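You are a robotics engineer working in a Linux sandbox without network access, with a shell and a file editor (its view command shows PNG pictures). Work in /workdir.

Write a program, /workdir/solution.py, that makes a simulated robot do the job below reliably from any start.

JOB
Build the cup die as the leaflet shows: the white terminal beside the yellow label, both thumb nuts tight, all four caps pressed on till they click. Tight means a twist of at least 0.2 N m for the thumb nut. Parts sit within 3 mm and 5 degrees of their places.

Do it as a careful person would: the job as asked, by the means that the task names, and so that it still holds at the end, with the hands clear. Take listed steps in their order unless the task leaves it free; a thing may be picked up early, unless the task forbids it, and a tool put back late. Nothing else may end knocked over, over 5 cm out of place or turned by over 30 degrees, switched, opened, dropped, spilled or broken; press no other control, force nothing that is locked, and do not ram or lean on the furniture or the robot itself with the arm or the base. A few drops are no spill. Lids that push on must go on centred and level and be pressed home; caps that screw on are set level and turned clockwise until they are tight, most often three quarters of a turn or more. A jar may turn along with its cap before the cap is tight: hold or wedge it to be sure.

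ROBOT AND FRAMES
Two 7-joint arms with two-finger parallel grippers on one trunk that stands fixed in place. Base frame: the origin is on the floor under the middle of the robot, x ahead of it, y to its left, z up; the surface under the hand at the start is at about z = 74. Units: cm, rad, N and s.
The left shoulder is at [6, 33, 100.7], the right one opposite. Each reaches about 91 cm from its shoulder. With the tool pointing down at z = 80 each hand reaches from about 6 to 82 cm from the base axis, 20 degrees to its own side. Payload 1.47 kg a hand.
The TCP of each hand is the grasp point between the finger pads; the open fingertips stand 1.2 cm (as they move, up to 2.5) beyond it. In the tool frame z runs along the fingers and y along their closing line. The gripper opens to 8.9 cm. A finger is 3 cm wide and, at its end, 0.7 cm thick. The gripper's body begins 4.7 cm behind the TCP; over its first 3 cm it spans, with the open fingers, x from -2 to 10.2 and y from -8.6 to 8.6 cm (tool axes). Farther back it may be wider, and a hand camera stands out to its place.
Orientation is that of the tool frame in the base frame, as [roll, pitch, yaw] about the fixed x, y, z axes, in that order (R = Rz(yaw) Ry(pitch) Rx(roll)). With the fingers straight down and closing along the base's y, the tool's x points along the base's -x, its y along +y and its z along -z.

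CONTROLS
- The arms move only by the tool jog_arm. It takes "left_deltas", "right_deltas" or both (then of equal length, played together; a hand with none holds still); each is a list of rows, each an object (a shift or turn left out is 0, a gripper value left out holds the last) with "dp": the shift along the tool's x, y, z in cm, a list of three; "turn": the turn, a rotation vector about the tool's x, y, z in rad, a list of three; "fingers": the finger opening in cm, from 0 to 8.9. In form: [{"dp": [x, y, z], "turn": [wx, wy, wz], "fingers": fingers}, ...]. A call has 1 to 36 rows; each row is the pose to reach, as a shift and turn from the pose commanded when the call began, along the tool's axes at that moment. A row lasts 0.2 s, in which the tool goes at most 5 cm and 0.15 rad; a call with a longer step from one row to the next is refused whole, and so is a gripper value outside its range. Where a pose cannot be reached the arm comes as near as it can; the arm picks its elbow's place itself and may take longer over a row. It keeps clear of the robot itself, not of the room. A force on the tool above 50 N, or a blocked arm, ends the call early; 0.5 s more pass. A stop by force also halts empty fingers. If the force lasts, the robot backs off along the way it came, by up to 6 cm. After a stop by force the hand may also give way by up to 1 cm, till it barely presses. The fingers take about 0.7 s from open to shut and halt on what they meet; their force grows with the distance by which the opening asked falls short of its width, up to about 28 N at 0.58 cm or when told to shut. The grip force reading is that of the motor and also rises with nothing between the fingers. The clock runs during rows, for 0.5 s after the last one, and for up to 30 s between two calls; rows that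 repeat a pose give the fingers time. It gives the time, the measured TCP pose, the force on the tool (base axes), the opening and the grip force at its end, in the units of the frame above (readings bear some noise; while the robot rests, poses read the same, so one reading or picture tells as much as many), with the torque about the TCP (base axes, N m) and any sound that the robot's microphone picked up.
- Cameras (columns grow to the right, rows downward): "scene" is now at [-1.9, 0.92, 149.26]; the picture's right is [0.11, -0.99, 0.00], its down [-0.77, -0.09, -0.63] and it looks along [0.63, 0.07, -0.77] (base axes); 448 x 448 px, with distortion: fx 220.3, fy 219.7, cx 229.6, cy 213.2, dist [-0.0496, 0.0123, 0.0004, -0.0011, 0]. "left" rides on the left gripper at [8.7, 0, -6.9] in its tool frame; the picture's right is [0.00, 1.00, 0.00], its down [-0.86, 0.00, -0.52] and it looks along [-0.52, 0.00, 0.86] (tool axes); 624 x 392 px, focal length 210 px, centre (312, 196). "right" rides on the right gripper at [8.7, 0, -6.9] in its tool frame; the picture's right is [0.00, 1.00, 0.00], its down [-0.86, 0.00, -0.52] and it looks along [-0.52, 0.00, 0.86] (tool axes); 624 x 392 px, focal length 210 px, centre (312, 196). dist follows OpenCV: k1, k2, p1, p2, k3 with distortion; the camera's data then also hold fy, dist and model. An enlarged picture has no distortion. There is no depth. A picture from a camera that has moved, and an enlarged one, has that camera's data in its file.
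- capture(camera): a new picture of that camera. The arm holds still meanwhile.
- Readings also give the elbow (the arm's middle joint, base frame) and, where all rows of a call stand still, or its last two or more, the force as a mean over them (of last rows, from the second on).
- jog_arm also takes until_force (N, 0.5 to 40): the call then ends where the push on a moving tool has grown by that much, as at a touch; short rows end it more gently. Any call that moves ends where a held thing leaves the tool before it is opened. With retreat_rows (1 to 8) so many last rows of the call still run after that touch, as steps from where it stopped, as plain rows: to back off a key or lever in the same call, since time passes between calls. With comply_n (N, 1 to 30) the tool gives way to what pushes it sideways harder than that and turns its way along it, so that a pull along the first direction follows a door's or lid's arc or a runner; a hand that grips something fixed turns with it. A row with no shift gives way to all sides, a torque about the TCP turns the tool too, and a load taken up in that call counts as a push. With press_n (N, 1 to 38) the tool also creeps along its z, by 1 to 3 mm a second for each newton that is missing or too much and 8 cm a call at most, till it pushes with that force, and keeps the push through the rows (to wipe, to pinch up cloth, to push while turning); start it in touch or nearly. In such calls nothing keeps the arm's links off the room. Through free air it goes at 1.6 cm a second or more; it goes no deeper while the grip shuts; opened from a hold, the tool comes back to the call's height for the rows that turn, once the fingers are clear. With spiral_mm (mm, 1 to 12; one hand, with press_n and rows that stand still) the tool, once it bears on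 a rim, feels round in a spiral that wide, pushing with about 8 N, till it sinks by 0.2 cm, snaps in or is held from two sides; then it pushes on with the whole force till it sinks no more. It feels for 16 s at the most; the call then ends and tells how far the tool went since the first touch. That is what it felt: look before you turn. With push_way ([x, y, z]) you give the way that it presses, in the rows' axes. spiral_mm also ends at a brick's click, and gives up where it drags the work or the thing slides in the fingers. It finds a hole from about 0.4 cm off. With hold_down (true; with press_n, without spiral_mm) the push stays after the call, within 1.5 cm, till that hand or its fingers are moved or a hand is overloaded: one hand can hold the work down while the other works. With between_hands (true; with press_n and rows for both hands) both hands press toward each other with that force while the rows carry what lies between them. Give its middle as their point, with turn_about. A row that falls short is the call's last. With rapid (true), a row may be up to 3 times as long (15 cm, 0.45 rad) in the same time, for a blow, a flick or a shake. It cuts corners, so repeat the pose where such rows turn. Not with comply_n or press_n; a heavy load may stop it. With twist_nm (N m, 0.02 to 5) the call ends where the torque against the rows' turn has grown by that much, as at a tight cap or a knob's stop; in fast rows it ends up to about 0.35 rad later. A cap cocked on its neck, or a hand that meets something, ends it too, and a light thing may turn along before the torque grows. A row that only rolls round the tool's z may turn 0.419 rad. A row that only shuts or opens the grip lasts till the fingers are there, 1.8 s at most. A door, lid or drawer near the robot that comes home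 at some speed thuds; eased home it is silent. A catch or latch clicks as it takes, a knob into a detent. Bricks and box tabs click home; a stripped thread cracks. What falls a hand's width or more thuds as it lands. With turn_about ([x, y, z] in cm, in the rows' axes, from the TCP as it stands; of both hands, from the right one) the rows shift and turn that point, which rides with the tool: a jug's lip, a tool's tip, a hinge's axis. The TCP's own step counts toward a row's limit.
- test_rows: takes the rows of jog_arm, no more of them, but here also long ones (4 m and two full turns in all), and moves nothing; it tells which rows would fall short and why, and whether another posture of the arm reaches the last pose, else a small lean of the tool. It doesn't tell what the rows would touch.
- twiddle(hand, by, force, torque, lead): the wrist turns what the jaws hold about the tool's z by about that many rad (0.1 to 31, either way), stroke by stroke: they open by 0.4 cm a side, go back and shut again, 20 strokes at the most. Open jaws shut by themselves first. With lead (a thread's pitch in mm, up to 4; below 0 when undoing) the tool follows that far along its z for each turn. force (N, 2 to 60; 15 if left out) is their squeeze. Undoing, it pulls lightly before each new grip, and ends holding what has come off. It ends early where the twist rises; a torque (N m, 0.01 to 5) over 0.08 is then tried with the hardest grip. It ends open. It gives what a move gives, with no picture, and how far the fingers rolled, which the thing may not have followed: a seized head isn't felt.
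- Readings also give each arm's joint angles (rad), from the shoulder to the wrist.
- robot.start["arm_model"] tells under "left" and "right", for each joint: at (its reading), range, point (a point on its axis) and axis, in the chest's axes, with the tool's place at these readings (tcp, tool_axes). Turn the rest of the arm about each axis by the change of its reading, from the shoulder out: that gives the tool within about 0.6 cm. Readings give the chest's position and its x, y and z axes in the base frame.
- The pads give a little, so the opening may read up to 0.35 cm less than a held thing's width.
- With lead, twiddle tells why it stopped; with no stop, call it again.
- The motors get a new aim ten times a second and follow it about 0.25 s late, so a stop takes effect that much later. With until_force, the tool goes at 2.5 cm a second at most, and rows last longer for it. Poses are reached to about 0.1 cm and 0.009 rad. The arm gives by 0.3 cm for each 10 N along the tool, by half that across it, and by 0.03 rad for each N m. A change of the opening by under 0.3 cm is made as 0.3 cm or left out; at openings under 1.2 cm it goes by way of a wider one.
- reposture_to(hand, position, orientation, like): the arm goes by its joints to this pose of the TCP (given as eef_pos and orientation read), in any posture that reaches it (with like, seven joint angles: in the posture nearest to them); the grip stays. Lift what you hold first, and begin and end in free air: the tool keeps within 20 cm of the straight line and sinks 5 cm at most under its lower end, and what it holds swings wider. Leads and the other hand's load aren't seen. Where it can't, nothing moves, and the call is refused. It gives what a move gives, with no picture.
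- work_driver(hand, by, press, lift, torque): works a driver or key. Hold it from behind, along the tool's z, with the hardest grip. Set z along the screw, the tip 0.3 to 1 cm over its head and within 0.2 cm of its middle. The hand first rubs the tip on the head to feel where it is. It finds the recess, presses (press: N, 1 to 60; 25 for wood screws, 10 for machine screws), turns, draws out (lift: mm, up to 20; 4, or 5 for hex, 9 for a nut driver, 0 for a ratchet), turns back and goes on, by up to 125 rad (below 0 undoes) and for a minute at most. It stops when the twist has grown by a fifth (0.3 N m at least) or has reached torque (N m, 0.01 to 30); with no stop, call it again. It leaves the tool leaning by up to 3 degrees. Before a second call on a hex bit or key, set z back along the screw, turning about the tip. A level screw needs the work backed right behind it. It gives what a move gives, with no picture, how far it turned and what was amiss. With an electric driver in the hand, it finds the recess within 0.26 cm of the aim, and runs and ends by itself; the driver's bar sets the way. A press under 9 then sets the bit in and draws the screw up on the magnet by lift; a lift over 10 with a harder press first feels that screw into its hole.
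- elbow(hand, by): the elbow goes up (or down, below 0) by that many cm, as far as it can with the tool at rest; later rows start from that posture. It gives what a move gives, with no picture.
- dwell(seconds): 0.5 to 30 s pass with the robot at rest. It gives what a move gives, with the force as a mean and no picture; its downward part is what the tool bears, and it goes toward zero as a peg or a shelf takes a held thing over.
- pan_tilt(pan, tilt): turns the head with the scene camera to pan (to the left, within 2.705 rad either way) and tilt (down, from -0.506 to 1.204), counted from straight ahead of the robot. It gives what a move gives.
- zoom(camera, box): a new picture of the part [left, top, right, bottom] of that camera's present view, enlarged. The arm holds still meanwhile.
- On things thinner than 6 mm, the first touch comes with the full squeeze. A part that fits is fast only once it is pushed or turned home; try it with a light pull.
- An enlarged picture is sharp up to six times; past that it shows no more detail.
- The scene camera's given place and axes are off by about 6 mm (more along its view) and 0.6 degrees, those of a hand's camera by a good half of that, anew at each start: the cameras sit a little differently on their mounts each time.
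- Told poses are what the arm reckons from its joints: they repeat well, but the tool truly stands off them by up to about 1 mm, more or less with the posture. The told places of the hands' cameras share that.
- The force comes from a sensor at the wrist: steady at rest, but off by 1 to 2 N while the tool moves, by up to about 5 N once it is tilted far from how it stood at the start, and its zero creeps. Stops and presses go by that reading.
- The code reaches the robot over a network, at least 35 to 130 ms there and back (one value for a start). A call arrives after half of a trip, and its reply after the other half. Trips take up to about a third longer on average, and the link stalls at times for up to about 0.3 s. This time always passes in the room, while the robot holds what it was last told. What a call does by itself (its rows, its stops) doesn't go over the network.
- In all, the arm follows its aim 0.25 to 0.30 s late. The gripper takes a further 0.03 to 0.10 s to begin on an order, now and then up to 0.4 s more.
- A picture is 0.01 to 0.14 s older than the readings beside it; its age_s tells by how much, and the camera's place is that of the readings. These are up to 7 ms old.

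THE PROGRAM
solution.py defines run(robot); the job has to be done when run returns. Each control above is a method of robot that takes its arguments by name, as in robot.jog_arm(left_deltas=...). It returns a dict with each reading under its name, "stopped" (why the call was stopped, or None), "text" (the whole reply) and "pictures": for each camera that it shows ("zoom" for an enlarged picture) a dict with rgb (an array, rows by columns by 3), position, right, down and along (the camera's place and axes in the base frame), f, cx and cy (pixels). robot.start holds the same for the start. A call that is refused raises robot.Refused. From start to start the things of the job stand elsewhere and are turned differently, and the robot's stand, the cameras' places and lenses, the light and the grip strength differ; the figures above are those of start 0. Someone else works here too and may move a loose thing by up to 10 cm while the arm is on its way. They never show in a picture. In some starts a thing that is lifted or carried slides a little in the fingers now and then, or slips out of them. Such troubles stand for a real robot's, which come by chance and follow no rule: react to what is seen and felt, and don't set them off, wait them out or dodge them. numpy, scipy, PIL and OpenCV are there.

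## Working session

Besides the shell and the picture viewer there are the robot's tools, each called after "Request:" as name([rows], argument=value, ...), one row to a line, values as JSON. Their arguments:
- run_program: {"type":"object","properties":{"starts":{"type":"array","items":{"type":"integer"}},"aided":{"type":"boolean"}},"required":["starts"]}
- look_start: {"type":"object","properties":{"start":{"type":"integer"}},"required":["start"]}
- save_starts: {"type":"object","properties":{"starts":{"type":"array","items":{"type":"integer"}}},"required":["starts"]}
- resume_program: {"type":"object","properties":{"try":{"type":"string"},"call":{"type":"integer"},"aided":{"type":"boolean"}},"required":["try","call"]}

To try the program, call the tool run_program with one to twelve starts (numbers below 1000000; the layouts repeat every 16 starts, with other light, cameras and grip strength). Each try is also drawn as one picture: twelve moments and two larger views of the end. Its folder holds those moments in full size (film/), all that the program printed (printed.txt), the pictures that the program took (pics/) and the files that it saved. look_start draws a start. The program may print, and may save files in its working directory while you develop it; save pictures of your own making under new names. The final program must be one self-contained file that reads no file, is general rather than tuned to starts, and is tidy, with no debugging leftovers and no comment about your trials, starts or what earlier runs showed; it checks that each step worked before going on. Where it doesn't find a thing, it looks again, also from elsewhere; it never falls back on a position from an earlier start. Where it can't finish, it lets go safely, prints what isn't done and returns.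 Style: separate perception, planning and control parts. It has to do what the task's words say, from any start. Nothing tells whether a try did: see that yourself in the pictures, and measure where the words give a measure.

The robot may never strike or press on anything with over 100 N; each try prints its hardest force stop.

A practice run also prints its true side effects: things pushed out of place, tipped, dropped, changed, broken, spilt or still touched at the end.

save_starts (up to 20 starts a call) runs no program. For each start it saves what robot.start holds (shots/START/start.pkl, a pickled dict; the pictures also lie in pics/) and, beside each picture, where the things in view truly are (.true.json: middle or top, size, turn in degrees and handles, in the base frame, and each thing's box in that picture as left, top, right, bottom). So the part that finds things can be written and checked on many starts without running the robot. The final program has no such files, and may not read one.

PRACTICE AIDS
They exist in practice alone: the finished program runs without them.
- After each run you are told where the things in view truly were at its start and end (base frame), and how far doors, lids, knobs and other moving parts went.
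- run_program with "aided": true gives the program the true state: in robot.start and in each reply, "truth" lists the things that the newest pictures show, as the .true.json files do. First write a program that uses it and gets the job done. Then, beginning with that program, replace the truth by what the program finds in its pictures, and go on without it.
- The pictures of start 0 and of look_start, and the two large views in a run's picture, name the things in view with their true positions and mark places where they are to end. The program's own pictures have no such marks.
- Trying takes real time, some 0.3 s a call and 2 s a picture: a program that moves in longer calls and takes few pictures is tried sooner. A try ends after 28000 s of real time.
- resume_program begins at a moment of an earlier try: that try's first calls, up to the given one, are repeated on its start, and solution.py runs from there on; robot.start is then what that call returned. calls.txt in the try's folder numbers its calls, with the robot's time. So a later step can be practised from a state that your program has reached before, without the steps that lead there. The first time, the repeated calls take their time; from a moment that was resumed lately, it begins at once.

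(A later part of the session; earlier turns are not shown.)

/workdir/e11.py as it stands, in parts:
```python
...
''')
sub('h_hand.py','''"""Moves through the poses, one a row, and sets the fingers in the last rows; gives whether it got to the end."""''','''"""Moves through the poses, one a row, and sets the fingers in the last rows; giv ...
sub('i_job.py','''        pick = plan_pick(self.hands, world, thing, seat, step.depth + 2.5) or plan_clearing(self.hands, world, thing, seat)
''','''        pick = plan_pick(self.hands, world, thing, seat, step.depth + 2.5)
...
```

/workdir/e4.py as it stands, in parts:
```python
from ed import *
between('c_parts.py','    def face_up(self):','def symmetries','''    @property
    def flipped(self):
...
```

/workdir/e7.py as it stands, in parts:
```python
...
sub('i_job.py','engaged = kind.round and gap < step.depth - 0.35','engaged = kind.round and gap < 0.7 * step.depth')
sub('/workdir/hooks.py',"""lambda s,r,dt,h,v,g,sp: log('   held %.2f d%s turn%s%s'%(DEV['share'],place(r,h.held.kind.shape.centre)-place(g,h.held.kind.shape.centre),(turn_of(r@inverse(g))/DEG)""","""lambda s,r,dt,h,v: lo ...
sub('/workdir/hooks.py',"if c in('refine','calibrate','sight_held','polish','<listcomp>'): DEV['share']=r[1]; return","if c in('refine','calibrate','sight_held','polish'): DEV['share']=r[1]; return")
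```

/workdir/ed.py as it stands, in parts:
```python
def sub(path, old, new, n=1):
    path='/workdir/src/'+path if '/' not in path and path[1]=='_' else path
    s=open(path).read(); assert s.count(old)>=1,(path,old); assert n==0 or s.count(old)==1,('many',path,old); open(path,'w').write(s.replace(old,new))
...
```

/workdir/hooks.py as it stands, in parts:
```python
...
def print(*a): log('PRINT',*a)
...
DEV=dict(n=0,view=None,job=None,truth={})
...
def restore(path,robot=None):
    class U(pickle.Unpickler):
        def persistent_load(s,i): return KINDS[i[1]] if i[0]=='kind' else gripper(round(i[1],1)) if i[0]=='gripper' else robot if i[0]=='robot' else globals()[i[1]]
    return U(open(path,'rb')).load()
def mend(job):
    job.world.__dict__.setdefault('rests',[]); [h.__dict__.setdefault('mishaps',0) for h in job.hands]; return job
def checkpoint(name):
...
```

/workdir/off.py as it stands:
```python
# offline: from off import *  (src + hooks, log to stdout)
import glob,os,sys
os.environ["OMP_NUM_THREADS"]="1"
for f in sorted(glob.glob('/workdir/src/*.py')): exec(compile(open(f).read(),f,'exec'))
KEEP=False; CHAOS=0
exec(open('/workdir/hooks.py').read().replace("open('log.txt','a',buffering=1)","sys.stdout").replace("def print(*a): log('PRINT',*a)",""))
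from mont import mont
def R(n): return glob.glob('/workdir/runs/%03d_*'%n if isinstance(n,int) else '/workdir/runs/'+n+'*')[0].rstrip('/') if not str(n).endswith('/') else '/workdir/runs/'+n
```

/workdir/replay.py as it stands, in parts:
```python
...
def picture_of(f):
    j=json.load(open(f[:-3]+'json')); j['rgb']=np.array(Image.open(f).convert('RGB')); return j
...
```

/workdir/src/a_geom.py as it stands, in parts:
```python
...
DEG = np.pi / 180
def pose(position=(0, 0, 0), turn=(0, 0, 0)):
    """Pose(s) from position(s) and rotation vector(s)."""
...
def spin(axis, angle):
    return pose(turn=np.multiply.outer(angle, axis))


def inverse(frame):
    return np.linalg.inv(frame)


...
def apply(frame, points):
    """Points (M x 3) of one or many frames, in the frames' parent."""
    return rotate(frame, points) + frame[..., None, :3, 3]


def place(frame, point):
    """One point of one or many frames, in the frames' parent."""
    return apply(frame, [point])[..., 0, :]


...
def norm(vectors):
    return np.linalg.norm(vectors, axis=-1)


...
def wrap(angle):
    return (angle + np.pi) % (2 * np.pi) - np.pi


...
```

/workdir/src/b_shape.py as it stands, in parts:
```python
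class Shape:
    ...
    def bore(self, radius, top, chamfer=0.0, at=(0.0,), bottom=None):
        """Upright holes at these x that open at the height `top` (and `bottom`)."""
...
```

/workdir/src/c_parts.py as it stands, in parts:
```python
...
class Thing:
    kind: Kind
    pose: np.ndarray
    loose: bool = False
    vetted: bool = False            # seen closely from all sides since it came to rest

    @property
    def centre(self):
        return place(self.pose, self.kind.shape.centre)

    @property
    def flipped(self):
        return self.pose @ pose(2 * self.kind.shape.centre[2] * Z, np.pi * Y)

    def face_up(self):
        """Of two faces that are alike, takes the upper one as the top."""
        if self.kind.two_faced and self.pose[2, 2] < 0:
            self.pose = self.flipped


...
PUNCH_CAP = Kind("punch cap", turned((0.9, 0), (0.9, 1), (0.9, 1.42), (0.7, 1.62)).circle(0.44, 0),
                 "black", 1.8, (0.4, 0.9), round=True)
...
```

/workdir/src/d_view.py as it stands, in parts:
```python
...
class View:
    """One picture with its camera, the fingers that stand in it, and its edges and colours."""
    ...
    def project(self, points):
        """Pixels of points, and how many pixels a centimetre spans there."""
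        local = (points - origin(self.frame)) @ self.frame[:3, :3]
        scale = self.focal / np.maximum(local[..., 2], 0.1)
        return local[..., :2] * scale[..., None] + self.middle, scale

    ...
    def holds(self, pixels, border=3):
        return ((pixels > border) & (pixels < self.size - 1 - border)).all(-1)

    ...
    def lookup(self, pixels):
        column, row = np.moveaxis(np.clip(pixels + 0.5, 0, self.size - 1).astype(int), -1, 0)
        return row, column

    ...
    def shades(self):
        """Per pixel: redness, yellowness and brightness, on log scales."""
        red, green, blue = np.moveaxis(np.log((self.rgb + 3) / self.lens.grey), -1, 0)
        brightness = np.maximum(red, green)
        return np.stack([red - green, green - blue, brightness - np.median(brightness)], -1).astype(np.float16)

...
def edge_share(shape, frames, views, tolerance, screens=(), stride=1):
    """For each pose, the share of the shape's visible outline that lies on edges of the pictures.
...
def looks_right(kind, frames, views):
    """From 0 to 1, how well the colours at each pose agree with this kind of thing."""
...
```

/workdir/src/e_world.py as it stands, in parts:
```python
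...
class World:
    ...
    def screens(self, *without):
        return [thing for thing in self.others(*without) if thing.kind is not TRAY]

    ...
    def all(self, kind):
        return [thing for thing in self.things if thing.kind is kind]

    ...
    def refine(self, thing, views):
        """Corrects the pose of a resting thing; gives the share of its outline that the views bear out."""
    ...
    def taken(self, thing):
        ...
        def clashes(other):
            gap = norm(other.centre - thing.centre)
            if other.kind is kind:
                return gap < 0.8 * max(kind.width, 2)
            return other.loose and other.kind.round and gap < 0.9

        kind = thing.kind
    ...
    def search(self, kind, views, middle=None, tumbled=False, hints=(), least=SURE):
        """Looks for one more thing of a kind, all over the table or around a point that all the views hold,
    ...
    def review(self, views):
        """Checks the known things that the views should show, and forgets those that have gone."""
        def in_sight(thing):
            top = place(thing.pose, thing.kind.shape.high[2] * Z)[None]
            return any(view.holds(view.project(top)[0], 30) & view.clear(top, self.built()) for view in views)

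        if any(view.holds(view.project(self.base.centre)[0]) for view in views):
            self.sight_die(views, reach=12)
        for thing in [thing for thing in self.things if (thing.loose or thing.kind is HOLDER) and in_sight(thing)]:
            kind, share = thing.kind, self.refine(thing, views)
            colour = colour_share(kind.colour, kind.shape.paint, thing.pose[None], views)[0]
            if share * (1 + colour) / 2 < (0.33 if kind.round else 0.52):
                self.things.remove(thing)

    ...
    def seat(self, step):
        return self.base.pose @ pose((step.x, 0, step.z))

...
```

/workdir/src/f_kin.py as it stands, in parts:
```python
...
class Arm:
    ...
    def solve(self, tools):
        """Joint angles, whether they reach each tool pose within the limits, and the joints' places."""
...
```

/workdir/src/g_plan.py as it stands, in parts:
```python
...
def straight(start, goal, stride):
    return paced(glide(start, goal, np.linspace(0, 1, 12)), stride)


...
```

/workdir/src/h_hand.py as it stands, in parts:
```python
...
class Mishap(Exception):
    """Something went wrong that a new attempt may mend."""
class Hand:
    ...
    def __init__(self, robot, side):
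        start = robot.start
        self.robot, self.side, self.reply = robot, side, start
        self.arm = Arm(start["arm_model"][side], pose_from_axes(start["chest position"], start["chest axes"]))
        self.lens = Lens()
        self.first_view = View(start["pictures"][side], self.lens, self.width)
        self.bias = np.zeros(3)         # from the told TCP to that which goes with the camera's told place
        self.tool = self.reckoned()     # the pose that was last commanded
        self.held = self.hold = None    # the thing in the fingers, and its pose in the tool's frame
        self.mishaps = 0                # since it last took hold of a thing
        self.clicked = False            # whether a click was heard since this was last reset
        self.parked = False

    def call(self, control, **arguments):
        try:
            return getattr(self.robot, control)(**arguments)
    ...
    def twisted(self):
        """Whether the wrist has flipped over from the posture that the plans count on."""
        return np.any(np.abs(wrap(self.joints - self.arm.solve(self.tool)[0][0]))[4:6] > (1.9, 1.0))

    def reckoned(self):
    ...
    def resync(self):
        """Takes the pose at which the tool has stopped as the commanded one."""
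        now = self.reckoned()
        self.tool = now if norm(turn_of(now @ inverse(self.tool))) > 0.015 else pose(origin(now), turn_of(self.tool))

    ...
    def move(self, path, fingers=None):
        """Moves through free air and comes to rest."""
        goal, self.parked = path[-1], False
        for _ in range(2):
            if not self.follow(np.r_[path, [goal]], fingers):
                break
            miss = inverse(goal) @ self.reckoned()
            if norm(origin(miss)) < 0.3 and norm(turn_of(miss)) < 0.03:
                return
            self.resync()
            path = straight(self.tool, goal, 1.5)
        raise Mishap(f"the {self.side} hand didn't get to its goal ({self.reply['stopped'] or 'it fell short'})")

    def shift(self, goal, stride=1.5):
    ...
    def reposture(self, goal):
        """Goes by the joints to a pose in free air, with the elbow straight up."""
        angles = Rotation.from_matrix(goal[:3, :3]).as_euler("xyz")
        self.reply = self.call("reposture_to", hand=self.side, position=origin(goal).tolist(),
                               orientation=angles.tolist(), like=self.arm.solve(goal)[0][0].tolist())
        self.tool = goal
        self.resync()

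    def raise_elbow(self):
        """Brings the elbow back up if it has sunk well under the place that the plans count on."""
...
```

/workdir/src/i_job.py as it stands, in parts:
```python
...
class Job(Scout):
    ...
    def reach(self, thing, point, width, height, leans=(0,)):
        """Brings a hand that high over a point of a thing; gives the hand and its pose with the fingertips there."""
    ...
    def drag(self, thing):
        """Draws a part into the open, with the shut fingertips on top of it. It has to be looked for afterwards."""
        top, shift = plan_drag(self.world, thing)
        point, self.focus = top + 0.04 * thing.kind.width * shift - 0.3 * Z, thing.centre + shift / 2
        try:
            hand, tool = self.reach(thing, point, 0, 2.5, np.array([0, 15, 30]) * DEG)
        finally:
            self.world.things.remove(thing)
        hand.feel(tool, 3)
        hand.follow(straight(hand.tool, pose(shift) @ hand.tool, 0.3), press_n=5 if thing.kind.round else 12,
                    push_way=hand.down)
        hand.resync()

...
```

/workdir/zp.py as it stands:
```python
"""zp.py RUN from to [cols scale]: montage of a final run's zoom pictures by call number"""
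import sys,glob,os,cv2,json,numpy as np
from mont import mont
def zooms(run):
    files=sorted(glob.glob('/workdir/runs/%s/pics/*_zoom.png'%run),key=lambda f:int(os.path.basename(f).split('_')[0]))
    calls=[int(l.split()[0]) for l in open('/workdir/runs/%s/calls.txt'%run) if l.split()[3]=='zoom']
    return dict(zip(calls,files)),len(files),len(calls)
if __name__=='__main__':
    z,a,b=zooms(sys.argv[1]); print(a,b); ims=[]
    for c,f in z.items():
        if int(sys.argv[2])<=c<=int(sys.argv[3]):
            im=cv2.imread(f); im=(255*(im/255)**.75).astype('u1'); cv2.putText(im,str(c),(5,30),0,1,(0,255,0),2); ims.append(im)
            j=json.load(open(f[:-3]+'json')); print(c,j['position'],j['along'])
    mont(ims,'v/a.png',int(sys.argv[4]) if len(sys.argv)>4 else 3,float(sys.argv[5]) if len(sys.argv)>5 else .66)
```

View /workdir/v/a.png

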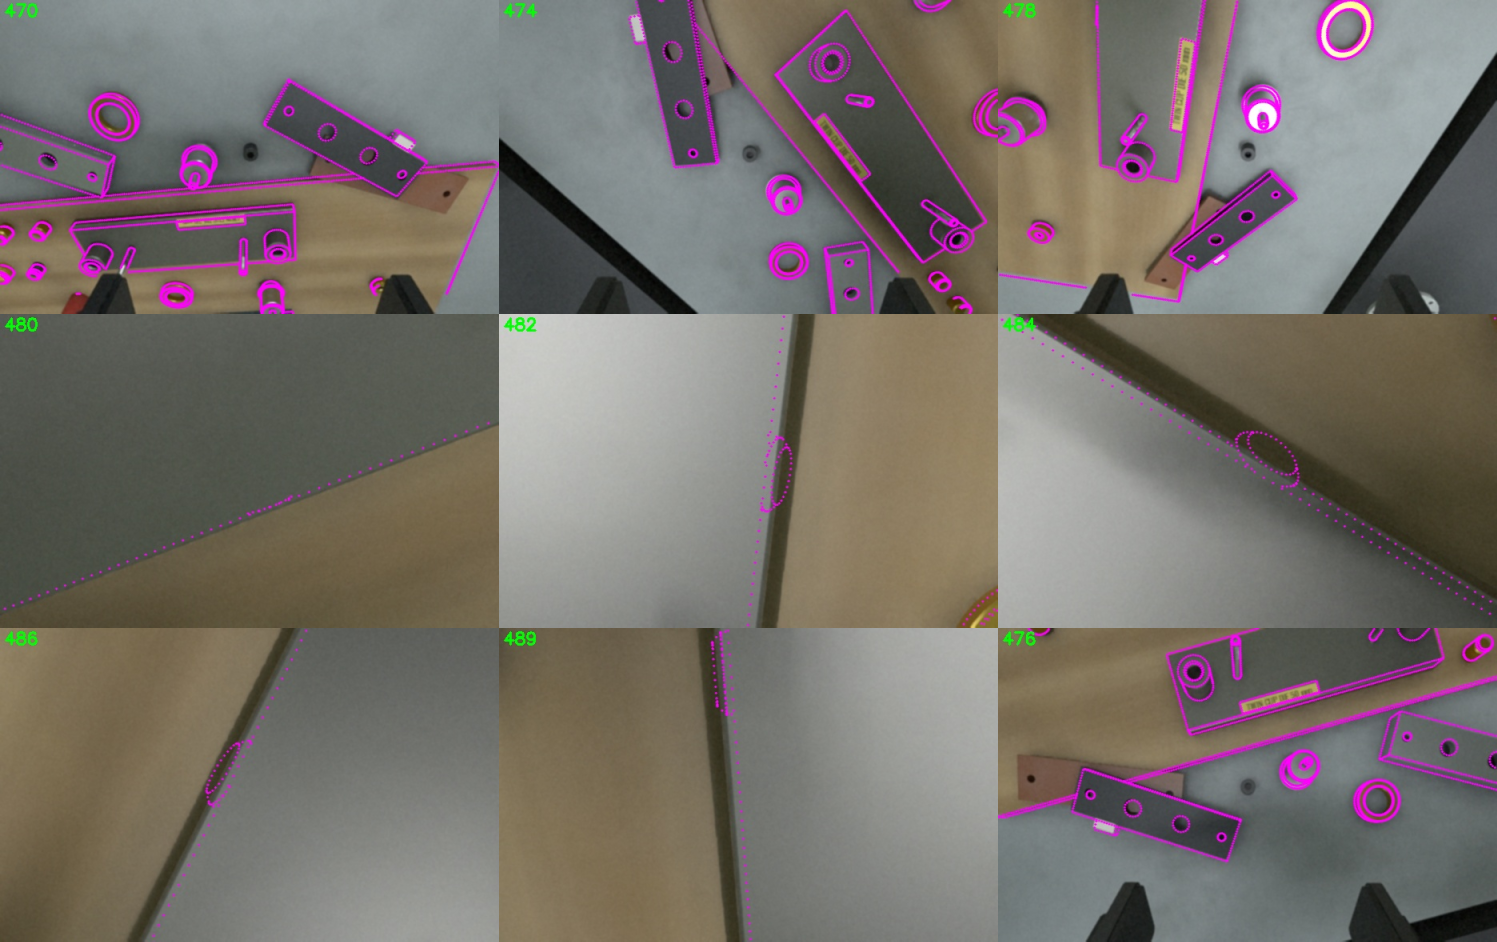

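```bash
cd /workdir && sed -n 1,283p src/d_view.py
```

```text
# ======================================================================================
# Perception
# ======================================================================================

DIRECTIONS = 8

# Lowest and highest redness, yellowness and brightness; see View.shades.
COLOURS = {name: np.array(limits) for name, limits in {
    "wood": [(0.15, 0.15, -9), (0.32, 0.6, 9)],
    "brown": [(0.3, 0.0, -9), (0.8, 0.5, 9)],
    "red": [(0.75, -0.3, -9), (9, 0.6, 9)],
    "teal": [(-9, -0.4, -9), (-0.18, 0.1, 9)],
    "brass": [(0.1, 0.75, -9), (0.55, 9, 9)],
    "yellow": [(0.15, 0.7, -9), (0.45, 9, 9)],
    "pale yellow": [(0.05, 0.5, -9), (0.22, 1.2, 9)],
    "steel": [(-0.15, -0.1, -9), (0.2, 0.35, 9)],
    "black": [(-0.2, -0.25, -9), (0.2, 0.25, -0.3)],
    "white": [(-0.12, -0.1, 0.1), (0.15, 0.3, 9)],
    "dark": [(-9, -9, -9), (9, 9, -0.25)],
}.items()}


@dataclass(eq=False)
class Lens:
    """How a hand's camera truly sits on its mount, and its colour cast."""
    error: np.ndarray = field(default_factory=pose)
    grey: np.ndarray = field(default_factory=lambda: np.ones(3))


class View:
    """One picture with its camera, the fingers that stand in it, and its edges and colours."""

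    def __init__(self, picture, lens, width):
        self.lens = lens
        self.told = pose_from_axes(picture["position"], [picture[axis] for axis in ("right", "down", "along")])
        self.tool = self.told @ inverse(CAMERA_MOUNT)
        self.fingers = Thing(gripper(round(width, 1)), self.tool)
        self.focal = picture["f"]
        self.middle = np.array([picture["cx"], picture["cy"]]) - 0.5
        self.tones = 16 * np.sqrt(cv2.GaussianBlur(np.asarray(picture["rgb"], np.float32), (0, 0), 0.9) + 10)
        self.size = np.array(self.tones.shape[1::-1])

    @property
    def rgb(self):
        return (self.tones / 16) ** 2 - 10

    @property
    def frame(self):
        return self.told @ self.lens.error

    def project(self, points):
        """Pixels of points, and how many pixels a centimetre spans there."""
        local = (points - origin(self.frame)) @ self.frame[:3, :3]
        scale = self.focal / np.maximum(local[..., 2], 0.1)
        return local[..., :2] * scale[..., None] + self.middle, scale

    def ground(self, height, stride):
        """For every few pixels, row by row, the point at which the ray comes down to this height."""
        pixels = grid(*(np.arange(0, size, stride) for size in self.size[::-1]))[:, ::-1]
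        rays = rotate(self.frame, np.c_[(pixels - self.middle) / self.focal, np.ones(len(pixels))])
        return origin(self.frame) + rays * (height - origin(self.frame)[2]) / np.minimum(rays[:, 2:], -0.01)

    def holds(self, pixels, border=3):
        return ((pixels > border) & (pixels < self.size - 1 - border)).all(-1)

    def clear(self, points, screens):
        """Whether neither the fingers nor any of the screening things hides each point."""
        eye, free = origin(self.frame), np.ones(len(points), bool)
        for thing in (self.fingers, *screens):
            near = norm(np.cross(unit(points - eye), thing.centre - eye)) < thing.kind.shape.radius
            if near.any():
                local = inverse(thing.pose)
                margin = 0.1 if thing is self.fingers else -0.04
                free[near] &= ~thing.kind.shape.hides(apply(local, points[near]), place(local, eye), margin)
        return free

    def lookup(self, pixels):
        column, row = np.moveaxis(np.clip(pixels + 0.5, 0, self.size - 1).astype(int), -1, 0)
        return row, column

    def slopes(self):
        """The steepest of the three colours' slopes along the columns and rows."""
        both = np.stack([cv2.Sobel(self.tones, cv2.CV_32F, *order, scale=1 / 8) for order in ((1, 0), (0, 1))], -1)
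        return np.take_along_axis(both, norm(both).argmax(-1)[..., None, None], 2)[:, :, 0]

    @cached_property
    def grain(self):
        return max(0.35, float(np.median(norm(self.slopes()))))

    @cached_property
    def edge_gaps(self):
        """For each edge direction, the distance in pixels to the nearest edge that runs that way."""
        slopes = self.slopes()
        across, down = (np.ascontiguousarray(100 * slopes[..., i]).astype(np.int16) for i in range(2))
        edges = cv2.Canny(across, down, 250 * self.grain, 450 * self.grain, L2gradient=True) > 0
        direction = np.arctan2(slopes[..., 0], -slopes[..., 1])
        others = [~edges | (np.abs(wrap(2 * direction - double)) > 46 * DEG) for double in around(DIRECTIONS)]
        gaps = [cv2.distanceTransform(mask.astype(np.uint8), cv2.DIST_L2, 3) for mask in others]
        return np.minimum(gaps, 1000).astype(np.float16)

    def edge_gap(self, points, tangents):
        """Distance in cm from points to the picture's edges that run along their tangents."""
        pixels, scale = self.project(points)
        way = self.project(points + 0.01 * tangents)[0] - pixels
        direction = np.round(np.arctan2(way[..., 1], way[..., 0]) * DIRECTIONS / np.pi).astype(int) % DIRECTIONS
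        return np.maximum(self.edge_gaps[(direction, *self.lookup(pixels))] - 0.5, 0) / scale

    def edge_offsets(self, pixels, normals, window):
        """How far along each normal the likeliest edge lies, in pixels, and whether there is one."""
        steps = np.arange(-int(window) - 2, int(window) + 3)
        line = pixels[:, None] + steps[:, None] * normals[:, None]
        along = normals[:, None, ::-1] * (1, -1)
        profile = np.mean([cv2.remap(self.tones, (line + side * along).astype(np.float32), None, cv2.INTER_LINEAR,
                                     borderMode=cv2.BORDER_REPLICATE) for side in (-1.5, 0, 1.5)], 0)
        slope = norm(profile[:, 2:] - profile[:, :-2]) / (2 * self.grain)
        before, peak, after, steps = slope[:, :-2], slope[:, 1:-1], slope[:, 2:], steps[2:-2]
        merit = np.where((peak >= before) & (peak > after) & (peak > 3), np.minimum(peak, 15), 0)
        merit = merit * np.exp(-0.5 * (steps / (0.6 * window)) ** 2)
        best = np.arange(len(merit)), merit.argmax(1)
        between = 0.5 * (before - after)[best] / np.minimum((before - 2 * peak + after)[best], -1e-6)
        return steps[best[1]] + between, merit[best] > 0

    @cached_property
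    def shades(self):
        """Per pixel: redness, yellowness and brightness, on log scales."""
        red, green, blue = np.moveaxis(np.log((self.rgb + 3) / self.lens.grey), -1, 0)
        brightness = np.maximum(red, green)
        return np.stack([red - green, green - blue, brightness - np.median(brightness)], -1).astype(np.float16)

    @cached_property
    def glare(self):
        return self.rgb.max(-1) > 235

    def tint(self, points, colour):
        """From 0 to 1, how well the picture's colour at each point agrees with a named colour."""
        low, high = COLOURS[colour]
        pixels = self.lookup(self.project(points)[0])
        shades = self.shades[pixels].astype(np.float32)
        if colour == "brass":       # it pales where it gleams
            shades = shades * (1 + 1.3 * np.maximum(shades[..., 2:] - 0.4, 0))
        beyond = np.maximum(np.maximum(low - shades, shades - high), 0) / (0.08, 0.12, 0.2)
        return np.maximum(np.exp(-np.sum(beyond ** 2, -1)), colour in ("brass", "steel") and self.glare[pixels])


def edge_equations(view, shape, frame, screens, window):
    """Matches a posed shape's outline to the picture. Gives the points, the ways in which a shift of
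    theirs would show, the shifts that the picture asks for (cm), and the weights of these."""
    points, tangents, shown = (item[0] for item in shape.outline(place(inverse(frame), origin(view.frame))[None]))
    points, tangents = apply(frame, points[shown]), rotate(frame, tangents[shown])
    shown = view.holds(view.project(points)[0]) & view.clear(points, screens)
    points, tangents = points[shown], tangents[shown]
    if not len(points):
        return points, points, np.zeros(0), np.zeros(0)
    pixels, scale = view.project(points)
    ways = unit(np.cross(tangents, points - origin(view.frame)))
    along = unit(view.project(points + 0.01 * tangents)[0] - pixels)
    normals = along[:, ::-1] * (1, -1)
    gains = np.sum((view.project(points + 0.01 * ways)[0] - pixels) * normals, 1) / 0.01
    window = np.clip(window * np.median(scale), 1.6, 40)
    offsets, found = view.edge_offsets(pixels, normals, window)
    noise = np.hypot(0.3 * window / scale, 0.01)
    weights = found / (1 + (offsets / (0.4 * window)) ** 2) ** 2 / noise ** 2 * min(1, 60 / len(points))
    return points, ways, offsets / gains, weights


def moved(frame, pivot, change):
    """A frame after a shift and a turn about `pivot`, given as six numbers in the base's axes."""
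    return pose(pivot + change[..., :3], change[..., 3:]) @ pose(-pivot) @ frame


def fit(thing, views, spread, screens=(), axes=np.eye(3), start=None):
    """The pose at which a thing's outline lies on the pictures' edges. `spread` tells how far it may be
    from where it is thought to be: three shifts and three turns, along `axes`."""
    basis = np.kron(np.eye(2), axes)
    prior = basis @ np.diag(1 / np.square(spread)) @ basis.T
    frame = thing.pose if start is None else start
    for width in (0.15, 0.15, 0.1, 0.07, 0.05, 0.03, 0.03):
        centre = place(frame, thing.kind.shape.centre)
        normal, right = prior.copy(), -prior @ np.r_[centre - thing.centre, turn_of(frame @ inverse(thing.pose))]
        for view in views:
            points, ways, shifts, weights = edge_equations(view, thing.kind.shape, frame, screens, width)
            rows = np.c_[ways, np.cross(points - centre, ways)]
            normal += rows.T @ (weights[:, None] * rows)
            right += rows.T @ (weights * shifts)
        frame = moved(frame, centre, np.linalg.solve(normal, right))
    if thing.kind.round:
        frame = pose(origin(frame), swing(thing.pose[:3, 2], frame[:3, 2])) @ pose(turn=turn_of(thing.pose))
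    return frame


def edge_share(shape, frames, views, tolerance, screens=(), stride=1):
    """For each pose, the share of the shape's visible outline that lies on edges of the pictures.
    Where only a little of the outline is visible, the share counts for less."""
    hits, seen, whole = np.zeros(len(frames)), np.zeros(len(frames)), np.ones(len(frames))
    for view in views:
        pixels, scale = view.project(place(frames, shape.centre))
        near = view.holds(pixels, -shape.radius * scale[:, None]) & (scale < view.focal)
        if not near.any():
            continue
        points, tangents, shown = shape.outline(place(inverse(frames[near]), origin(view.frame)), stride)
        points, tangents = apply(frames[near], points), rotate(frames[near], tangents)
        whole[near] = shown.sum(1)
        shown &= view.holds(view.project(points)[0])
        shown[shown] = view.clear(points[shown], screens)
        hits[near] += np.sum(shown * np.exp(-(view.edge_gap(points, tangents) / tolerance) ** 2), 1)
        seen[near] += shown.sum(1)
    return hits / np.maximum(seen, np.minimum(0.3 * whole, 150 / stride))


def average_over(views, points, measure, least=0.3):
    """Mean of a measure over each row of points and the views that hold them, counted as `least` views or more."""
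    total, count = np.zeros(len(points)), np.zeros(len(points))
    for view in views:
        inside = view.holds(view.project(points)[0])
        rows = inside.any(1)
        total[rows] += np.sum(measure(view, rows) * inside[rows], 1)
        count += inside.sum(1)
    return total / np.maximum(count, least * points.shape[1])


def colour_share(colour, patch_points, frames, views):
    points = apply(frames, patch_points)
    return average_over(views, points, lambda view, rows: view.tint(points[rows], colour))


def locate(thing, views, spread, screens=(), axes=np.eye(3)):
    """Looks for a thing within about `spread` of its pose. Gives the pose and how much of the outline agrees."""
    shape, spread, basis = thing.kind.shape, np.asarray(spread), np.kron(np.eye(2), axes)
    random, levers = np.random.default_rng(0), np.repeat([1, shape.radius], 3)
    middle, scatter, stride = np.zeros(6), spread, np.clip(len(shape.points) // 100, 1, 12)
    for _ in range(5):
        changes = np.r_[[middle], middle + scatter * random.normal(size=(160, 6))]
        tolerance = np.clip(0.5 * np.max(scatter * levers), 0.05, 0.6)
        merit = edge_share(shape, moved(thing.pose, thing.centre, changes @ basis.T), views, tolerance, screens, stride)
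        best = changes[np.argsort(0.004 * norm(changes / spread) ** 2 - merit)[:12]]
        middle, scatter = best[:4].mean(0), 0.7 * best.std(0) + 0.15 * scatter
    starts = thing.pose, moved(thing.pose, thing.centre, basis @ middle)
    frames = np.array([fit(thing, views, spread, screens, axes, start) for start in starts])
    shares = edge_share(shape, frames, views, 0.07, screens)
    return frames[shares.argmax()], shares.max()


def likelier(*findings):
    return max(findings, key=lambda finding: finding[1])


def calibrate(lens, base, views, spread):
    """Finds how a camera sits on its mount, and the die base's pose, from views of the base all round.
    Gives the share of the base's outline that then agrees with the views."""
    matches = []
    for view in views:
        frame, share = locate(base, [view], spread * np.array([1, 1, 1, 0.01, 0.01, 0.03]))
        points, ways, shifts, weights = edge_equations(view, base.kind.shape, frame, (), 0.05)
        rays = unit(points + shifts[:, None] * ways - origin(view.frame))
        planes = unit(ways - rays * np.sum(ways * rays, 1)[:, None]) @ view.frame[:3, :3]
        matches.append((view, apply(inverse(frame), points), planes, weights * share ** 4))
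    prior = np.array([3, 3, 3, 0.002, 0.002, 0.1, 0.4, 0.4, 0.7, 0.005, 0.005, 0.005]) ** -2
    for outlier in np.geomspace(2, 0.1, 8):
        normal = np.diag(prior)
        right = -prior * np.r_[0, 0, 0, swing(Z, base.pose[:3, 2]), origin(lens.error), turn_of(lens.error)]
        for view, model, planes, weights in matches:
            points, ways = apply(base.pose, model), rotate(view.frame, planes)
            seen = apply(inverse(view.frame), points)
            shifts = -np.sum(seen * planes, 1)
            weights = 0.1 * weights / (1 + (shifts / outlier) ** 2)
            rows = np.c_[ways, np.cross(points - base.centre, ways), -planes, -np.cross(seen, planes)]
            normal += rows.T @ (weights[:, None] * rows)
            right += rows.T @ (weights * shifts)
        change = np.linalg.solve(normal, right)
        base.pose = moved(base.pose, base.centre, change[:6])
        lens.error = lens.error @ pose(change[6:9], change[9:])
    return edge_share(base.kind.shape, base.pose[None], views, 0.1)[0]


def looks_right(kind, frames, views):
    """From 0 to 1, how well the colours at each pose agree with this kind of thing."""
    merit = colour_share(kind.colour, kind.shape.paint, frames, views)
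    if kind.mark:
        colour, *patches = kind.mark
        merit *= 0.3 + 0.7 * np.max([colour_share(colour, points, frames, views) for points in patches], 0)
    return merit
```

```bash
cd /workdir && sed -n 298,370p src/d_view.py; sed -n 1,36p src/e_world.py
```

```text
def suggest(kind, view, spots, turns):
    """Poses over the given spots at which one picture shows roughly this thing's colour and top edges."""
    spots = spots[view.holds(view.project(spots + kind.shape.centre[2] * Z)[0])]
    frames, merits = [np.zeros((0, 4, 4))], [np.zeros(0)]
    for turn in turns:
        hopeful = spots[view.tint(spots[:, None] + apply(turn, kind.shape.paint[:8]), kind.colour).mean(1) > 0.45]
        points, tangents, shown = (item[0] for item in kind.shape.outline(place(inverse(turn), 35 * Z)[None]))
        some = np.random.default_rng(0).permutation(np.flatnonzero(shown))[:20]
        gaps = view.edge_gap(hopeful[:, None] + apply(turn, points[some]), rotate(turn, tangents[some]))
        merit = np.exp(-(gaps / (0.25 if kind.round else 0.6)) ** 2).mean(1)
        best = np.argsort(-merit)[:60]
        frames.append(pose(hopeful[best]) @ turn)
        merits.append(merit[best])
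    return np.concatenate(frames)[np.argsort(-np.concatenate(merits))[:60]]


def rummage(kind, clues, spots, hints, screens, relief):
    """Poses in any attitude, around the given spots or near the hinted poses, that explain the clues (a map for each
    view) and the edges. Random guesses are bettered step by step, while the poorest of them drop out."""
    shape, views, random = kind.shape, list(clues), np.random.default_rng(0)
    half, stride = (shape.high - shape.low) / 2, max(1, len(shape.points) // 70)
    steps = np.r_[np.sqrt(half * half.mean()), half.mean() / np.hypot(np.roll(half, 1), np.roll(half, 2))]
    flips = pose(turn=np.pi * np.r_[np.zeros((24, 3)), np.eye(3)]) @ pose(-shape.centre)

    def clue(points):
        def measure(view, rows):
            return clues[view][view.lookup(view.project(points[rows])[0])]

        return average_over(views, points, measure, len(views) - 1)

    def merit(frames, tolerance):
        points = apply(frames, shape.paint)
        colour = clue(points) * np.minimum(1.3 - relief.buried(points), 1)
        return colour * edge_share(shape, frames, views, tolerance, screens, stride) if tolerance else colour

    def better(frames, scatter, tolerance=0):
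        sizes = scatter * steps * random.uniform(0.2, 1.5, (len(frames), len(flips), 1))
        changes = sizes * random.normal(size=sizes.shape) * (np.arange(len(flips)) > 0)[:, None]
        guesses = frames[:, None] @ pose(shape.centre + changes[..., :3], changes[..., 3:]) @ flips
        merits = merit(guesses.reshape(-1, 4, 4), tolerance * np.sqrt(shape.radius)).reshape(len(frames), -1)
        return guesses[np.arange(len(frames)), merits.argmax(1)][np.argsort(-merits.max(1))]

    def polish(frames):
        stages = (0.3, 0.3, 50), (0.2, 0.25, 25), (0.15, 0.2, 12), (0.1, 0.15, 8), (0.05, 0.1, 3)
        for scatter, tolerance, kept in stages:
            frames = better(frames, scatter, tolerance)[:kept]
        spread = 0.25 * np.repeat([1, 1.5 / shape.radius], 3)
        return [locate(Thing(kind, frame), views, spread, screens)[0] for frame in frames]

    spots = spots[np.argsort(-clue(spots[:, None]))[:int(100 * shape.radius)]]
    frames = pose(random.choice(spots, 20000), Rotation.random(20000, random).as_rotvec())
    frames = frames @ pose(-shape.centre - half * random.uniform(-0.6, 0.6, (20000, 3)))
    frames = better(better(frames[np.argsort(-merit(frames, 0))[:300]], 0.5)[:200], 0.3)
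    return np.concatenate([polish(frames[:100])] + [polish(better(np.array([hint] * 80), 0.7, 0.35)) for hint in hints])


# How far a held thing may be off, along the pads, across them and downward: just after it was taken,
# after it has sunk under its own weight, after it has slid, and when it is about to slip out.
UNMOVED = np.array([0.1, 0.05, 0.002, 0.002, 0.002, 0.003])
SUNK = np.array([0.045, 0.05, 0.4, 0.005, 0.1, 0.005])
SLID = np.array([0.5, 0.05, 0.4, 0.005, 0.1, 0.005])
SLIPPING = np.array([1.5, 0.05, 1.2, 0.005, 0.3, 0.005])


def play(kind):
    """How far a roughly known, resting thing may be off: three shifts and three turns."""
    height = 0.6 if kind is BASE else 0.12      # the base is found before the cameras are calibrated
    return np.array([0.3, 0.3, 0.08, 0.01, 0.01, 0.12] if kind.round else [0.5, 0.5, height, 0.02, 0.02, 0.03])


class Relief:
    """Heights of the table and of the given things on it, seen from above."""

    CELL, CORNER, CELLS = 0.25, np.array([0, -90]), np.array([480, 720])

    def __init__(self, table, things):
        self.heights = np.full(self.CELLS, table, np.float32)
        for thing in things:
            points = apply(thing.pose, thing.kind.shape.skin(self.CELL))
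            np.maximum.at(self.heights, self.cells(points), points[:, 2].astype(np.float32))
        self.grown = {}

    def cells(self, points):
        index = np.clip(((points[..., :2] - self.CORNER) / self.CELL).astype(int), 0, self.CELLS - 1)
        return index[..., 0], index[..., 1]

    def under(self, points, margin=0.25):
        """The greatest height within `margin` of each point."""
        if margin not in self.grown:
            size = 2 * round(margin / self.CELL) + 1
            self.grown[margin] = cv2.dilate(self.heights, cv2.getStructuringElement(cv2.MORPH_ELLIPSE, (size, size)))
        return self.grown[margin][self.cells(points)]

    def buried(self, points):
        """The share of each row of points that lies within or under the things."""
        return np.mean(self.under(points, 0) > points[..., 2] + 0.4, -1)


class World:
    """What is known of the table and the things on it."""

    AREA = np.array([(17.0, -60), (90, 60)])
    NEAR = 18       # how far around a place a lost thing is looked for at first
    LIKELY = 0.3    # the merit from which a match is worth a closer look
    SURE = 0.42     # and that from which it counts
    PROVEN = 0.62   # the share of a thing's outline that close views from all sides have to bear out
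```

```bash
cd /workdir && cat src/b_shape.py; grep -n "buried" src/*.py
```

```text
class Shape:
    """A rigid thing: edges that show in pictures, and solids that hide edges or stand in the way."""

    def __init__(self, pitch=0.2):
        self.pitch = pitch
        self.points = np.zeros((0, 3))
        self.tangents = np.zeros((0, 3))
        self.depths = np.zeros(0)       # how far an edge lies down a bore
        self.boxes = []                 # (low corner, high corner)
        self.drums = []                 # (x, low z, its radius, high z, its radius)
        self.bores = []                 # (x, radius)

    def _add(self, points, tangents, depth=0.0):
        self.points = np.r_[self.points, points]
        self.tangents = np.r_[self.tangents, np.broadcast_to(tangents, points.shape)]
        self.depths = np.r_[self.depths, np.full(len(points), depth)]
        return self

    def _shares(self, length, least):
        count = max(least, int(length / self.pitch))
        return (np.arange(count) + 0.5) / count

    def line(self, start, end):
        way = np.subtract(end, start)
        return self._add(start + np.outer(self._shares(norm(way), 1), way), unit(way))

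    def circle(self, radius, z, x=0.0, depth=0.0):
        angles = 2 * np.pi * self._shares(2 * np.pi * radius, 16)
        cos, sin, zero = np.cos(angles), np.sin(angles), 0 * angles
        return self._add(np.c_[x + radius * cos, radius * sin, z + zero], np.c_[-sin, cos, zero], depth)

    def rectangle(self, low, high, z):
        corners = [(low[0], low[1], z), (high[0], low[1], z), (high[0], high[1], z), (low[0], high[1], z)]
        for i in range(4):
            self.line(corners[i - 1], corners[i])
        return self

    def box(self, one, other):
        low, high = np.minimum(one, other), np.maximum(one, other)
        self.boxes.append((low, high))
        for x, y in grid((low[0], high[0]), (low[1], high[1])):
            self.line((x, y, low[2]), (x, y, high[2]))
        return self.rectangle(low, high, low[2]).rectangle(low, high, high[2])

    def lathe(self, *profile, at=(0.0,)):
        """Turned bodies at these x, from (radius, z) pairs listed from the bottom up."""
        for x in at:
            for radius, z in profile:
                self.circle(radius, z, x)
            self.drums += [(x, z0, r0, z1, r1) for (r0, z0), (r1, z1) in zip(profile, profile[1:]) if z1 > z0]
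        return self

    def bore(self, radius, top, chamfer=0.0, at=(0.0,), bottom=None):
        """Upright holes at these x that open at the height `top` (and `bottom`)."""
        for x in at:
            self.bores.append((x, radius + chamfer))
            self.circle(radius + chamfer, top, x)
            if chamfer:
                self.circle(radius, top - chamfer, x, chamfer)
            if bottom is not None:
                self.circle(radius, bottom, x)
        return self

    def join(self, other, x, z):
        """Adds another shape at this x and height."""
        shift = np.array([x, 0, z])
        self.points = np.r_[self.points, other.points + shift]
        self.tangents = np.r_[self.tangents, other.tangents]
        self.depths = np.r_[self.depths, other.depths]
        self.boxes += [(low + shift, high + shift) for low, high in other.boxes]
        self.drums += [(at + x, z0 + z, r0, z1 + z, r1) for at, z0, r0, z1, r1 in other.drums]
        return self

    @cached_property
    def low(self):
        return self.points.min(0)

    @cached_property
    def high(self):
        return self.points.max(0)

    @cached_property
    def centre(self):
        return (self.low + self.high) / 2

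    @cached_property
    def radius(self):
        return norm(self.points - self.centre).max()

    def radii(self, heights):
        """The radius of a turned body at these heights."""
        return np.max([np.interp(heights, (z0, z1), (r0, r1), 0, 0) for _, z0, r0, z1, r1 in self.drums], 0)

    @cached_property
    def lying(self):
        """The angle from upright at which a turned body lies on its side."""
        angles = np.arange(78, 103) * DEG
        return angles[rotate(spin(Y, angles), self.points - self.centre)[..., 2].min(1).argmax()]

    @lru_cache(maxsize=256)
    def skin(self, pitch):
        """Points on all faces, at most `pitch` apart."""
        def span(start, end):
            return np.linspace(start, end, int(abs(end - start) / pitch) + 2)

        faces = []
        for low, high in self.boxes:
            faces += [grid(*[(low[i], high[i]) if i == axis else span(low[i], high[i]) for i in range(3)])
                      for axis in range(3)]
        for x, z0, r0, z1, r1 in self.drums:
            rims = [(np.interp(z, (z0, z1), (r0, r1)), z) for z in span(z0, z1)]
            rims += [(r, z0) for r in span(0, r0)] + [(r, z1) for r in span(0, r1)]
            for r, z in rims:
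                angles = around(int(2 * np.pi * r / pitch) + 1)
                faces.append(np.c_[x + r * np.cos(angles), r * np.sin(angles), z + 0 * angles])
        return np.concatenate(faces)

    @cached_property
    def paint(self):
        """A few dozen points that show the body's colour from any side."""
        points = self.skin(self.radius / 15)
        for x, radius in self.bores:
            points = points[norm(points[:, :2] - (x, 0)) > radius + 0.1]
        points = points[np.random.default_rng(0).permutation(len(points))[:40]]
        return self.centre + 0.9 * (points - self.centre)

    def outline(self, eyes, stride=1):
        """Edge points, their tangents and whether they show, for N eye places in the shape's frame."""
        points = [np.broadcast_to(self.points[::stride], (len(eyes),) + self.points[::stride].shape)]
        tangents = [np.broadcast_to(self.tangents[::stride], points[0].shape)]
        valid = [np.ones(points[0].shape[:2], bool)]
        for x, z0, r0, z1, r1 in self.drums:
            shares = self._shares((z1 - z0) / stride, int(z1 - z0 > 0.3))[None, :, None]
            offset = eyes[:, :2] - (x, 0)
            cosine = (r0 + (r1 - r0) * (eyes[:, 2] - z0) / (z1 - z0)) / np.maximum(norm(offset), 1e-6)
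            for side in (-1, 1):
                angle = np.arctan2(offset[:, 1], offset[:, 0]) + side * np.arccos(np.clip(cosine, -1, 1))
                outward = np.c_[np.cos(angle), np.sin(angle), 0 * angle][:, None]
                way = (r1 - r0) * outward + (z1 - z0) * Z
                points.append((x, 0, z0) + r0 * outward + shares * way)
                tangents.append(np.broadcast_to(unit(way), points[-1].shape))
                valid.append(np.broadcast_to(np.abs(cosine[:, None]) < 1, points[-1].shape[:2]))
        points, tangents, valid = (np.concatenate(item, 1) for item in (points, tangents, valid))
        mouths = points.copy()
        mouths[:, :len(self.depths[::stride]), 2] += self.depths[::stride]
        return points, tangents, valid & ~self.hides(mouths, eyes[:, None])

    def hides(self, points, eye, margin=-0.008):
        """Whether a solid, grown by `margin`, lies between each point and the eye."""
        ray = eye - points
        (px, py, pz), (rx, ry, rz) = np.moveaxis(points, -1, 0), np.moveaxis(np.where(ray == 0, 1e-9, ray), -1, 0)

        def through(start, way, low, high, enter=0.0, leave=1.0):
            one, other = (low - margin - start) / way, (high + margin - start) / way
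            return np.maximum(enter, np.minimum(one, other)), np.minimum(leave, np.maximum(one, other))

        hidden = np.zeros(px.shape, bool)
        for low, high in self.boxes:
            span = through(px, rx, low[0], high[0], *through(py, ry, low[1], high[1]))
            hidden |= np.less(*through(pz, rz, low[2], high[2], *span))
        for x, z0, r0, z1, r1 in self.drums:
            enter, leave = through(pz, rz, z0, z1)
            slope = (r1 - r0) / (z1 - z0)
            radius, growth = r0 + margin + slope * (pz - z0), slope * rz
            a = rx ** 2 + ry ** 2 - growth ** 2
            b = (px - x) * rx + py * ry - radius * growth
            c = (px - x) ** 2 + py ** 2 - radius ** 2
            closest = np.clip(-b / np.maximum(a, 1e-6), enter, leave)
            inside = [(a * t + 2 * b) * t + c < 0 for t in (enter, leave, closest)]
            hidden |= (enter < leave) & (inside[0] | inside[1] | inside[2])
        return hidden


src/d_view.py:330:        colour = clue(points) * np.minimum(1.3 - relief.buried(points), 1)
src/e_world.py:24:    def buried(self, points):
src/e_world.py:145:        buried = thing.loose and self.relief().buried(apply(thing.pose, kind.shape.paint)) > 0.6
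src/e_world.py:147:        return buried or drawn or any(map(clashes, self.others(thing) + self.phantoms))
```

```bash
cd /workdir && python - <<'E'
from ed import *
sub('b_shape.py','''    def outline(self, eyes, stride=1):''','''    def encloses(self, point, margin=0.15):
        """Whether a point lies that deep within one of the boxes, and not in a bore."""
        return (any(np.all((point > low + margin) & (point < high - margin)) for low, high in self.boxes)
                and all(norm(point[:2] - (x, 0)) > radius for x, radius in self.bores))

    def outline(self, eyes, stride=1):''')
sub('e_world.py','''            return other.loose and other.kind.round and gap < 0.9
''','''            if other.kind.round:
                return other.loose and gap < 0.9
            return thing.loose and other.kind.shape.encloses(place(inverse(other.pose), thing.centre))
''')
sub('c_parts.py','''    vetted: bool = False            # seen closely from all sides since it came to rest
''','''    vetted: bool = False            # seen closely from all sides since it came to rest
    stale: bool = False             # it has been pushed about; the hands keep off it till it is looked for anew
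''')
sub('e_world.py','''        if any(view.holds(view.project(self.base.centre)[0]) for view in views):
''','''        self.things = [thing for thing in self.things if not thing.stale]
        if any(view.holds(view.project(self.base.centre)[0]) for view in views):
''')
sub('i_job.py','''        try:
            hand, tool = self.reach(thing, point, 0, 2.5, np.array([0, 15, 30]) * DEG)
        finally:
            self.world.things.remove(thing)
''','''        thing.stale = True
        hand, tool = self.reach(thing, point, 0, 2.5, np.array([0, 15, 30]) * DEG)
''')
sub('h_hand.py','''        self.parked = False

    def call''','''        self.parked = False
        self.cramped = False            # whether the arm has fallen short of a goal in its present posture

    def call''')
sub('h_hand.py','''        """Whether the wrist has flipped over from the posture that the plans count on."""
        return np.any(np.abs(wrap(self.joints - self.arm.solve(self.tool)[0][0]))[4:6] > (1.9, 1.0))
''','''        """Whether the arm has left the posture that the plans count on, as when the wrist has flipped over."""
        return self.cramped or np.any(np.abs(wrap(self.joints - self.arm.solve(self.tool)[0][0]))[4:6] > (1.9, 1.0))
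''')
sub('h_hand.py','''            path = straight(self.tool, goal, 1.5)
        raise Mishap(''','''            path = straight(self.tool, goal, 1.5)
        self.cramped |= not self.reply["stopped"]
        raise Mishap(''')
sub('h_hand.py','''        self.tool = goal
        self.resync()

    def raise_elbow''','''        self.tool, self.cramped = goal, False
        self.resync()

    def raise_elbow''')
sub('hooks.py',"[h.__dict__.setdefault('mishaps',0) for h in job.hands];","[(h.__dict__.setdefault('mishaps',0),h.__dict__.setdefault('cramped',False)) for h in job.hands];")
E
cat t35.py | head -40; cat replay.py | head -40; ls runs/036_start19 runs/036_start19/ck; ls runs/036_start19/pics | tail -5
```

```text
"""t35.py N seed kinds...: regrasp chains from random dropped poses (planning only)"""
from t30 import *
N,seed=int(sys.argv[1]),int(sys.argv[2]); rnd=np.random.default_rng(seed)
RUNS=[os.path.basename(p) for p in sorted(glob.glob('runs/027_*'))]
def scenario(kind,rnd):
    run=RUNS[rnd.integers(len(RUNS))]; C=cks(run); names=[n for n in C if kind.name in n]; name=names[rnd.integers(len(names))]
    job=restore(C[name]); DEV['job']=job; W=job.world; step=[s for s in job.steps if s.name==name][0]; seat=W.seat(step)
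    thing=min(W.loose(kind),key=lambda t:norm(t.centre-origin(seat))); relief=W.relief(thing); ground=Relief(W.table,W.all(TRAY))
    A=attitudes(kind,True)
    while True:
        spot=thing.centre+(origin(seat)-thing.centre)*rnd.random()+rnd.normal(size=3)*7; spot[2]=ground.under(spot,0)
        a=A[rnd.integers(len(A))] if not kind.round or rnd.random()<.75 or kind.two_faced or kind is PILLAR else A[1]
        if kind is PILLAR and abs(a[2,2])>.5: continue
        f=pose(spot)@spin(Z,rnd.uniform(0,7))@a; pts=apply(f,kind.shape.skin(.5))
        if np.all(relief.under(pts,.25)<spot[2]+.1) and np.all(relief.under(pts,0)>spot[2]-.1): break
    thing.pose=f; thing.pose=W.settled(thing); thing.face_up()
    return run,job,step,thing
if __name__=='__main__':
  for kn in sys.argv[3:]:
    kind=KINDS[kn.replace('_',' ')]
    for i in range(N):
        run,job,step,thing=scenario(kind,np.random.default_rng([seed,i])); c=thing.centre.copy(); ax=thing.pose[:3,2].copy(); t=time.time()
        r=chain(job,step,thing,most=6)
        print(kn,i,run[-2:],c.round(1),ax.round(1),' '.join(r),'%.0fs'%(time.time()-t),flush=True)
"""a fake robot that gives a final run's recorded pictures in order"""
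from off import *
import off, json
from zp import zooms
from PIL import Image
def picture_of(f):
    j=json.load(open(f[:-3]+'json')); j['rgb']=np.array(Image.open(f).convert('RGB')); return j
class Fake:
    Refused=KeyError
    def __init__(s,n): s.start=pickle.load(open('/workdir/shots/%d/start.pkl'%n,'rb'))
def replay_job(run,n):
    job=Job(Fake(n)); DEV['job']=job; z=zooms(run)[0]; queue=list(z.items()); job.queue=queue
    def look(hand,*a,**k):
        c,f=queue.pop(0); v=View(picture_of(f),hand.lens,8.9); hand.tool=v.tool; job.last=(c,v); return v
    job.look=look
    return job
runs/036_start19:
calls.txt
ck
film
film.png
log.txt
o
pics
printed.txt
solution.py

runs/036_start19/ck:
051.pkl
086.pkl
136.pkl
194.pkl
211.pkl
258.pkl
366.pkl
377.pkl
433.pkl
467.pkl
521.pkl
595.pkl
696.pkl
719.pkl
770_zoom.png
772_zoom.json
772_zoom.png
774_zoom.json
774_zoom.png
```

```bash
cd /workdir && cat > t44.py <<'E'
"""the search for the upside-down punch cap of 036_start19, on its recorded pictures"""
from replay import *
run='036_start19'; job=mend(restore('runs/%s/ck/467.pkl'%run)); DEV['job']=job; W=job.world; z=zooms(run)[0]
R=job.hands[1]; views=[View(picture_of(z[c]),R.lens,8.9) for c in (470,472,474,476,478)]
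point=np.r_[job.focus[:2],76]; step=[s for s in job.steps if s.kind is PUNCH_CAP][0]
W.review(views)
for _ in range(2):
    t=W.search(PUNCH_CAP,views,point,tumbled=True,hints=[W.seat(step)],least=W.LIKELY)
    if t: W.things.remove(t); W.phantoms.append(t); print('merit',edge_share(t.kind.shape,t.pose[None],views,.07,W.screens()),looks_right(t.kind,t.pose[None],views))
true=Thing(PUNCH_CAP,pose((41.37,8.1,74.85))@spin(Y,np.pi)@pose(-PUNCH_CAP.shape.centre),True)
print(W.refine(true,views),looks_right(PUNCH_CAP,true.pose[None],views),true.centre)
for v in views:
    px=v.project(apply(true.pose,PUNCH_CAP.shape.paint))[0]; print(np.median(v.shades[v.lookup(px)].astype('f4'),0))
E
python t44.py
```

```text
   locate[sight_die] die share 0.56 d[-0.3 0. 0. ] turn[0. -0. -0.5]
   locate[sight_die] die share 0.55 d[-0.31 0. 0. ] turn[0. -0. -0.5]
   review missing ['insulating plate', 'punch cap'] 10s
   search punch cap [41.42 8.13 74.9 ] lean 180 23.5s
merit [0.72] [1.]
   search punch cap None 22.2s
   refine punch cap merit 0.80 at [41.42 8.13 74.9 ] lean 179.9
0.7981165320167573 [1.] [41.42  8.13 74.9 ]
[-0.03  0.06 -1.26]
[ 0.03 -0.02 -0.51]
[ 0.02 -0.02 -0.47]
[ 0.03 -0.02 -0.5 ]
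[ 0.03 -0.02 -0.74]
```

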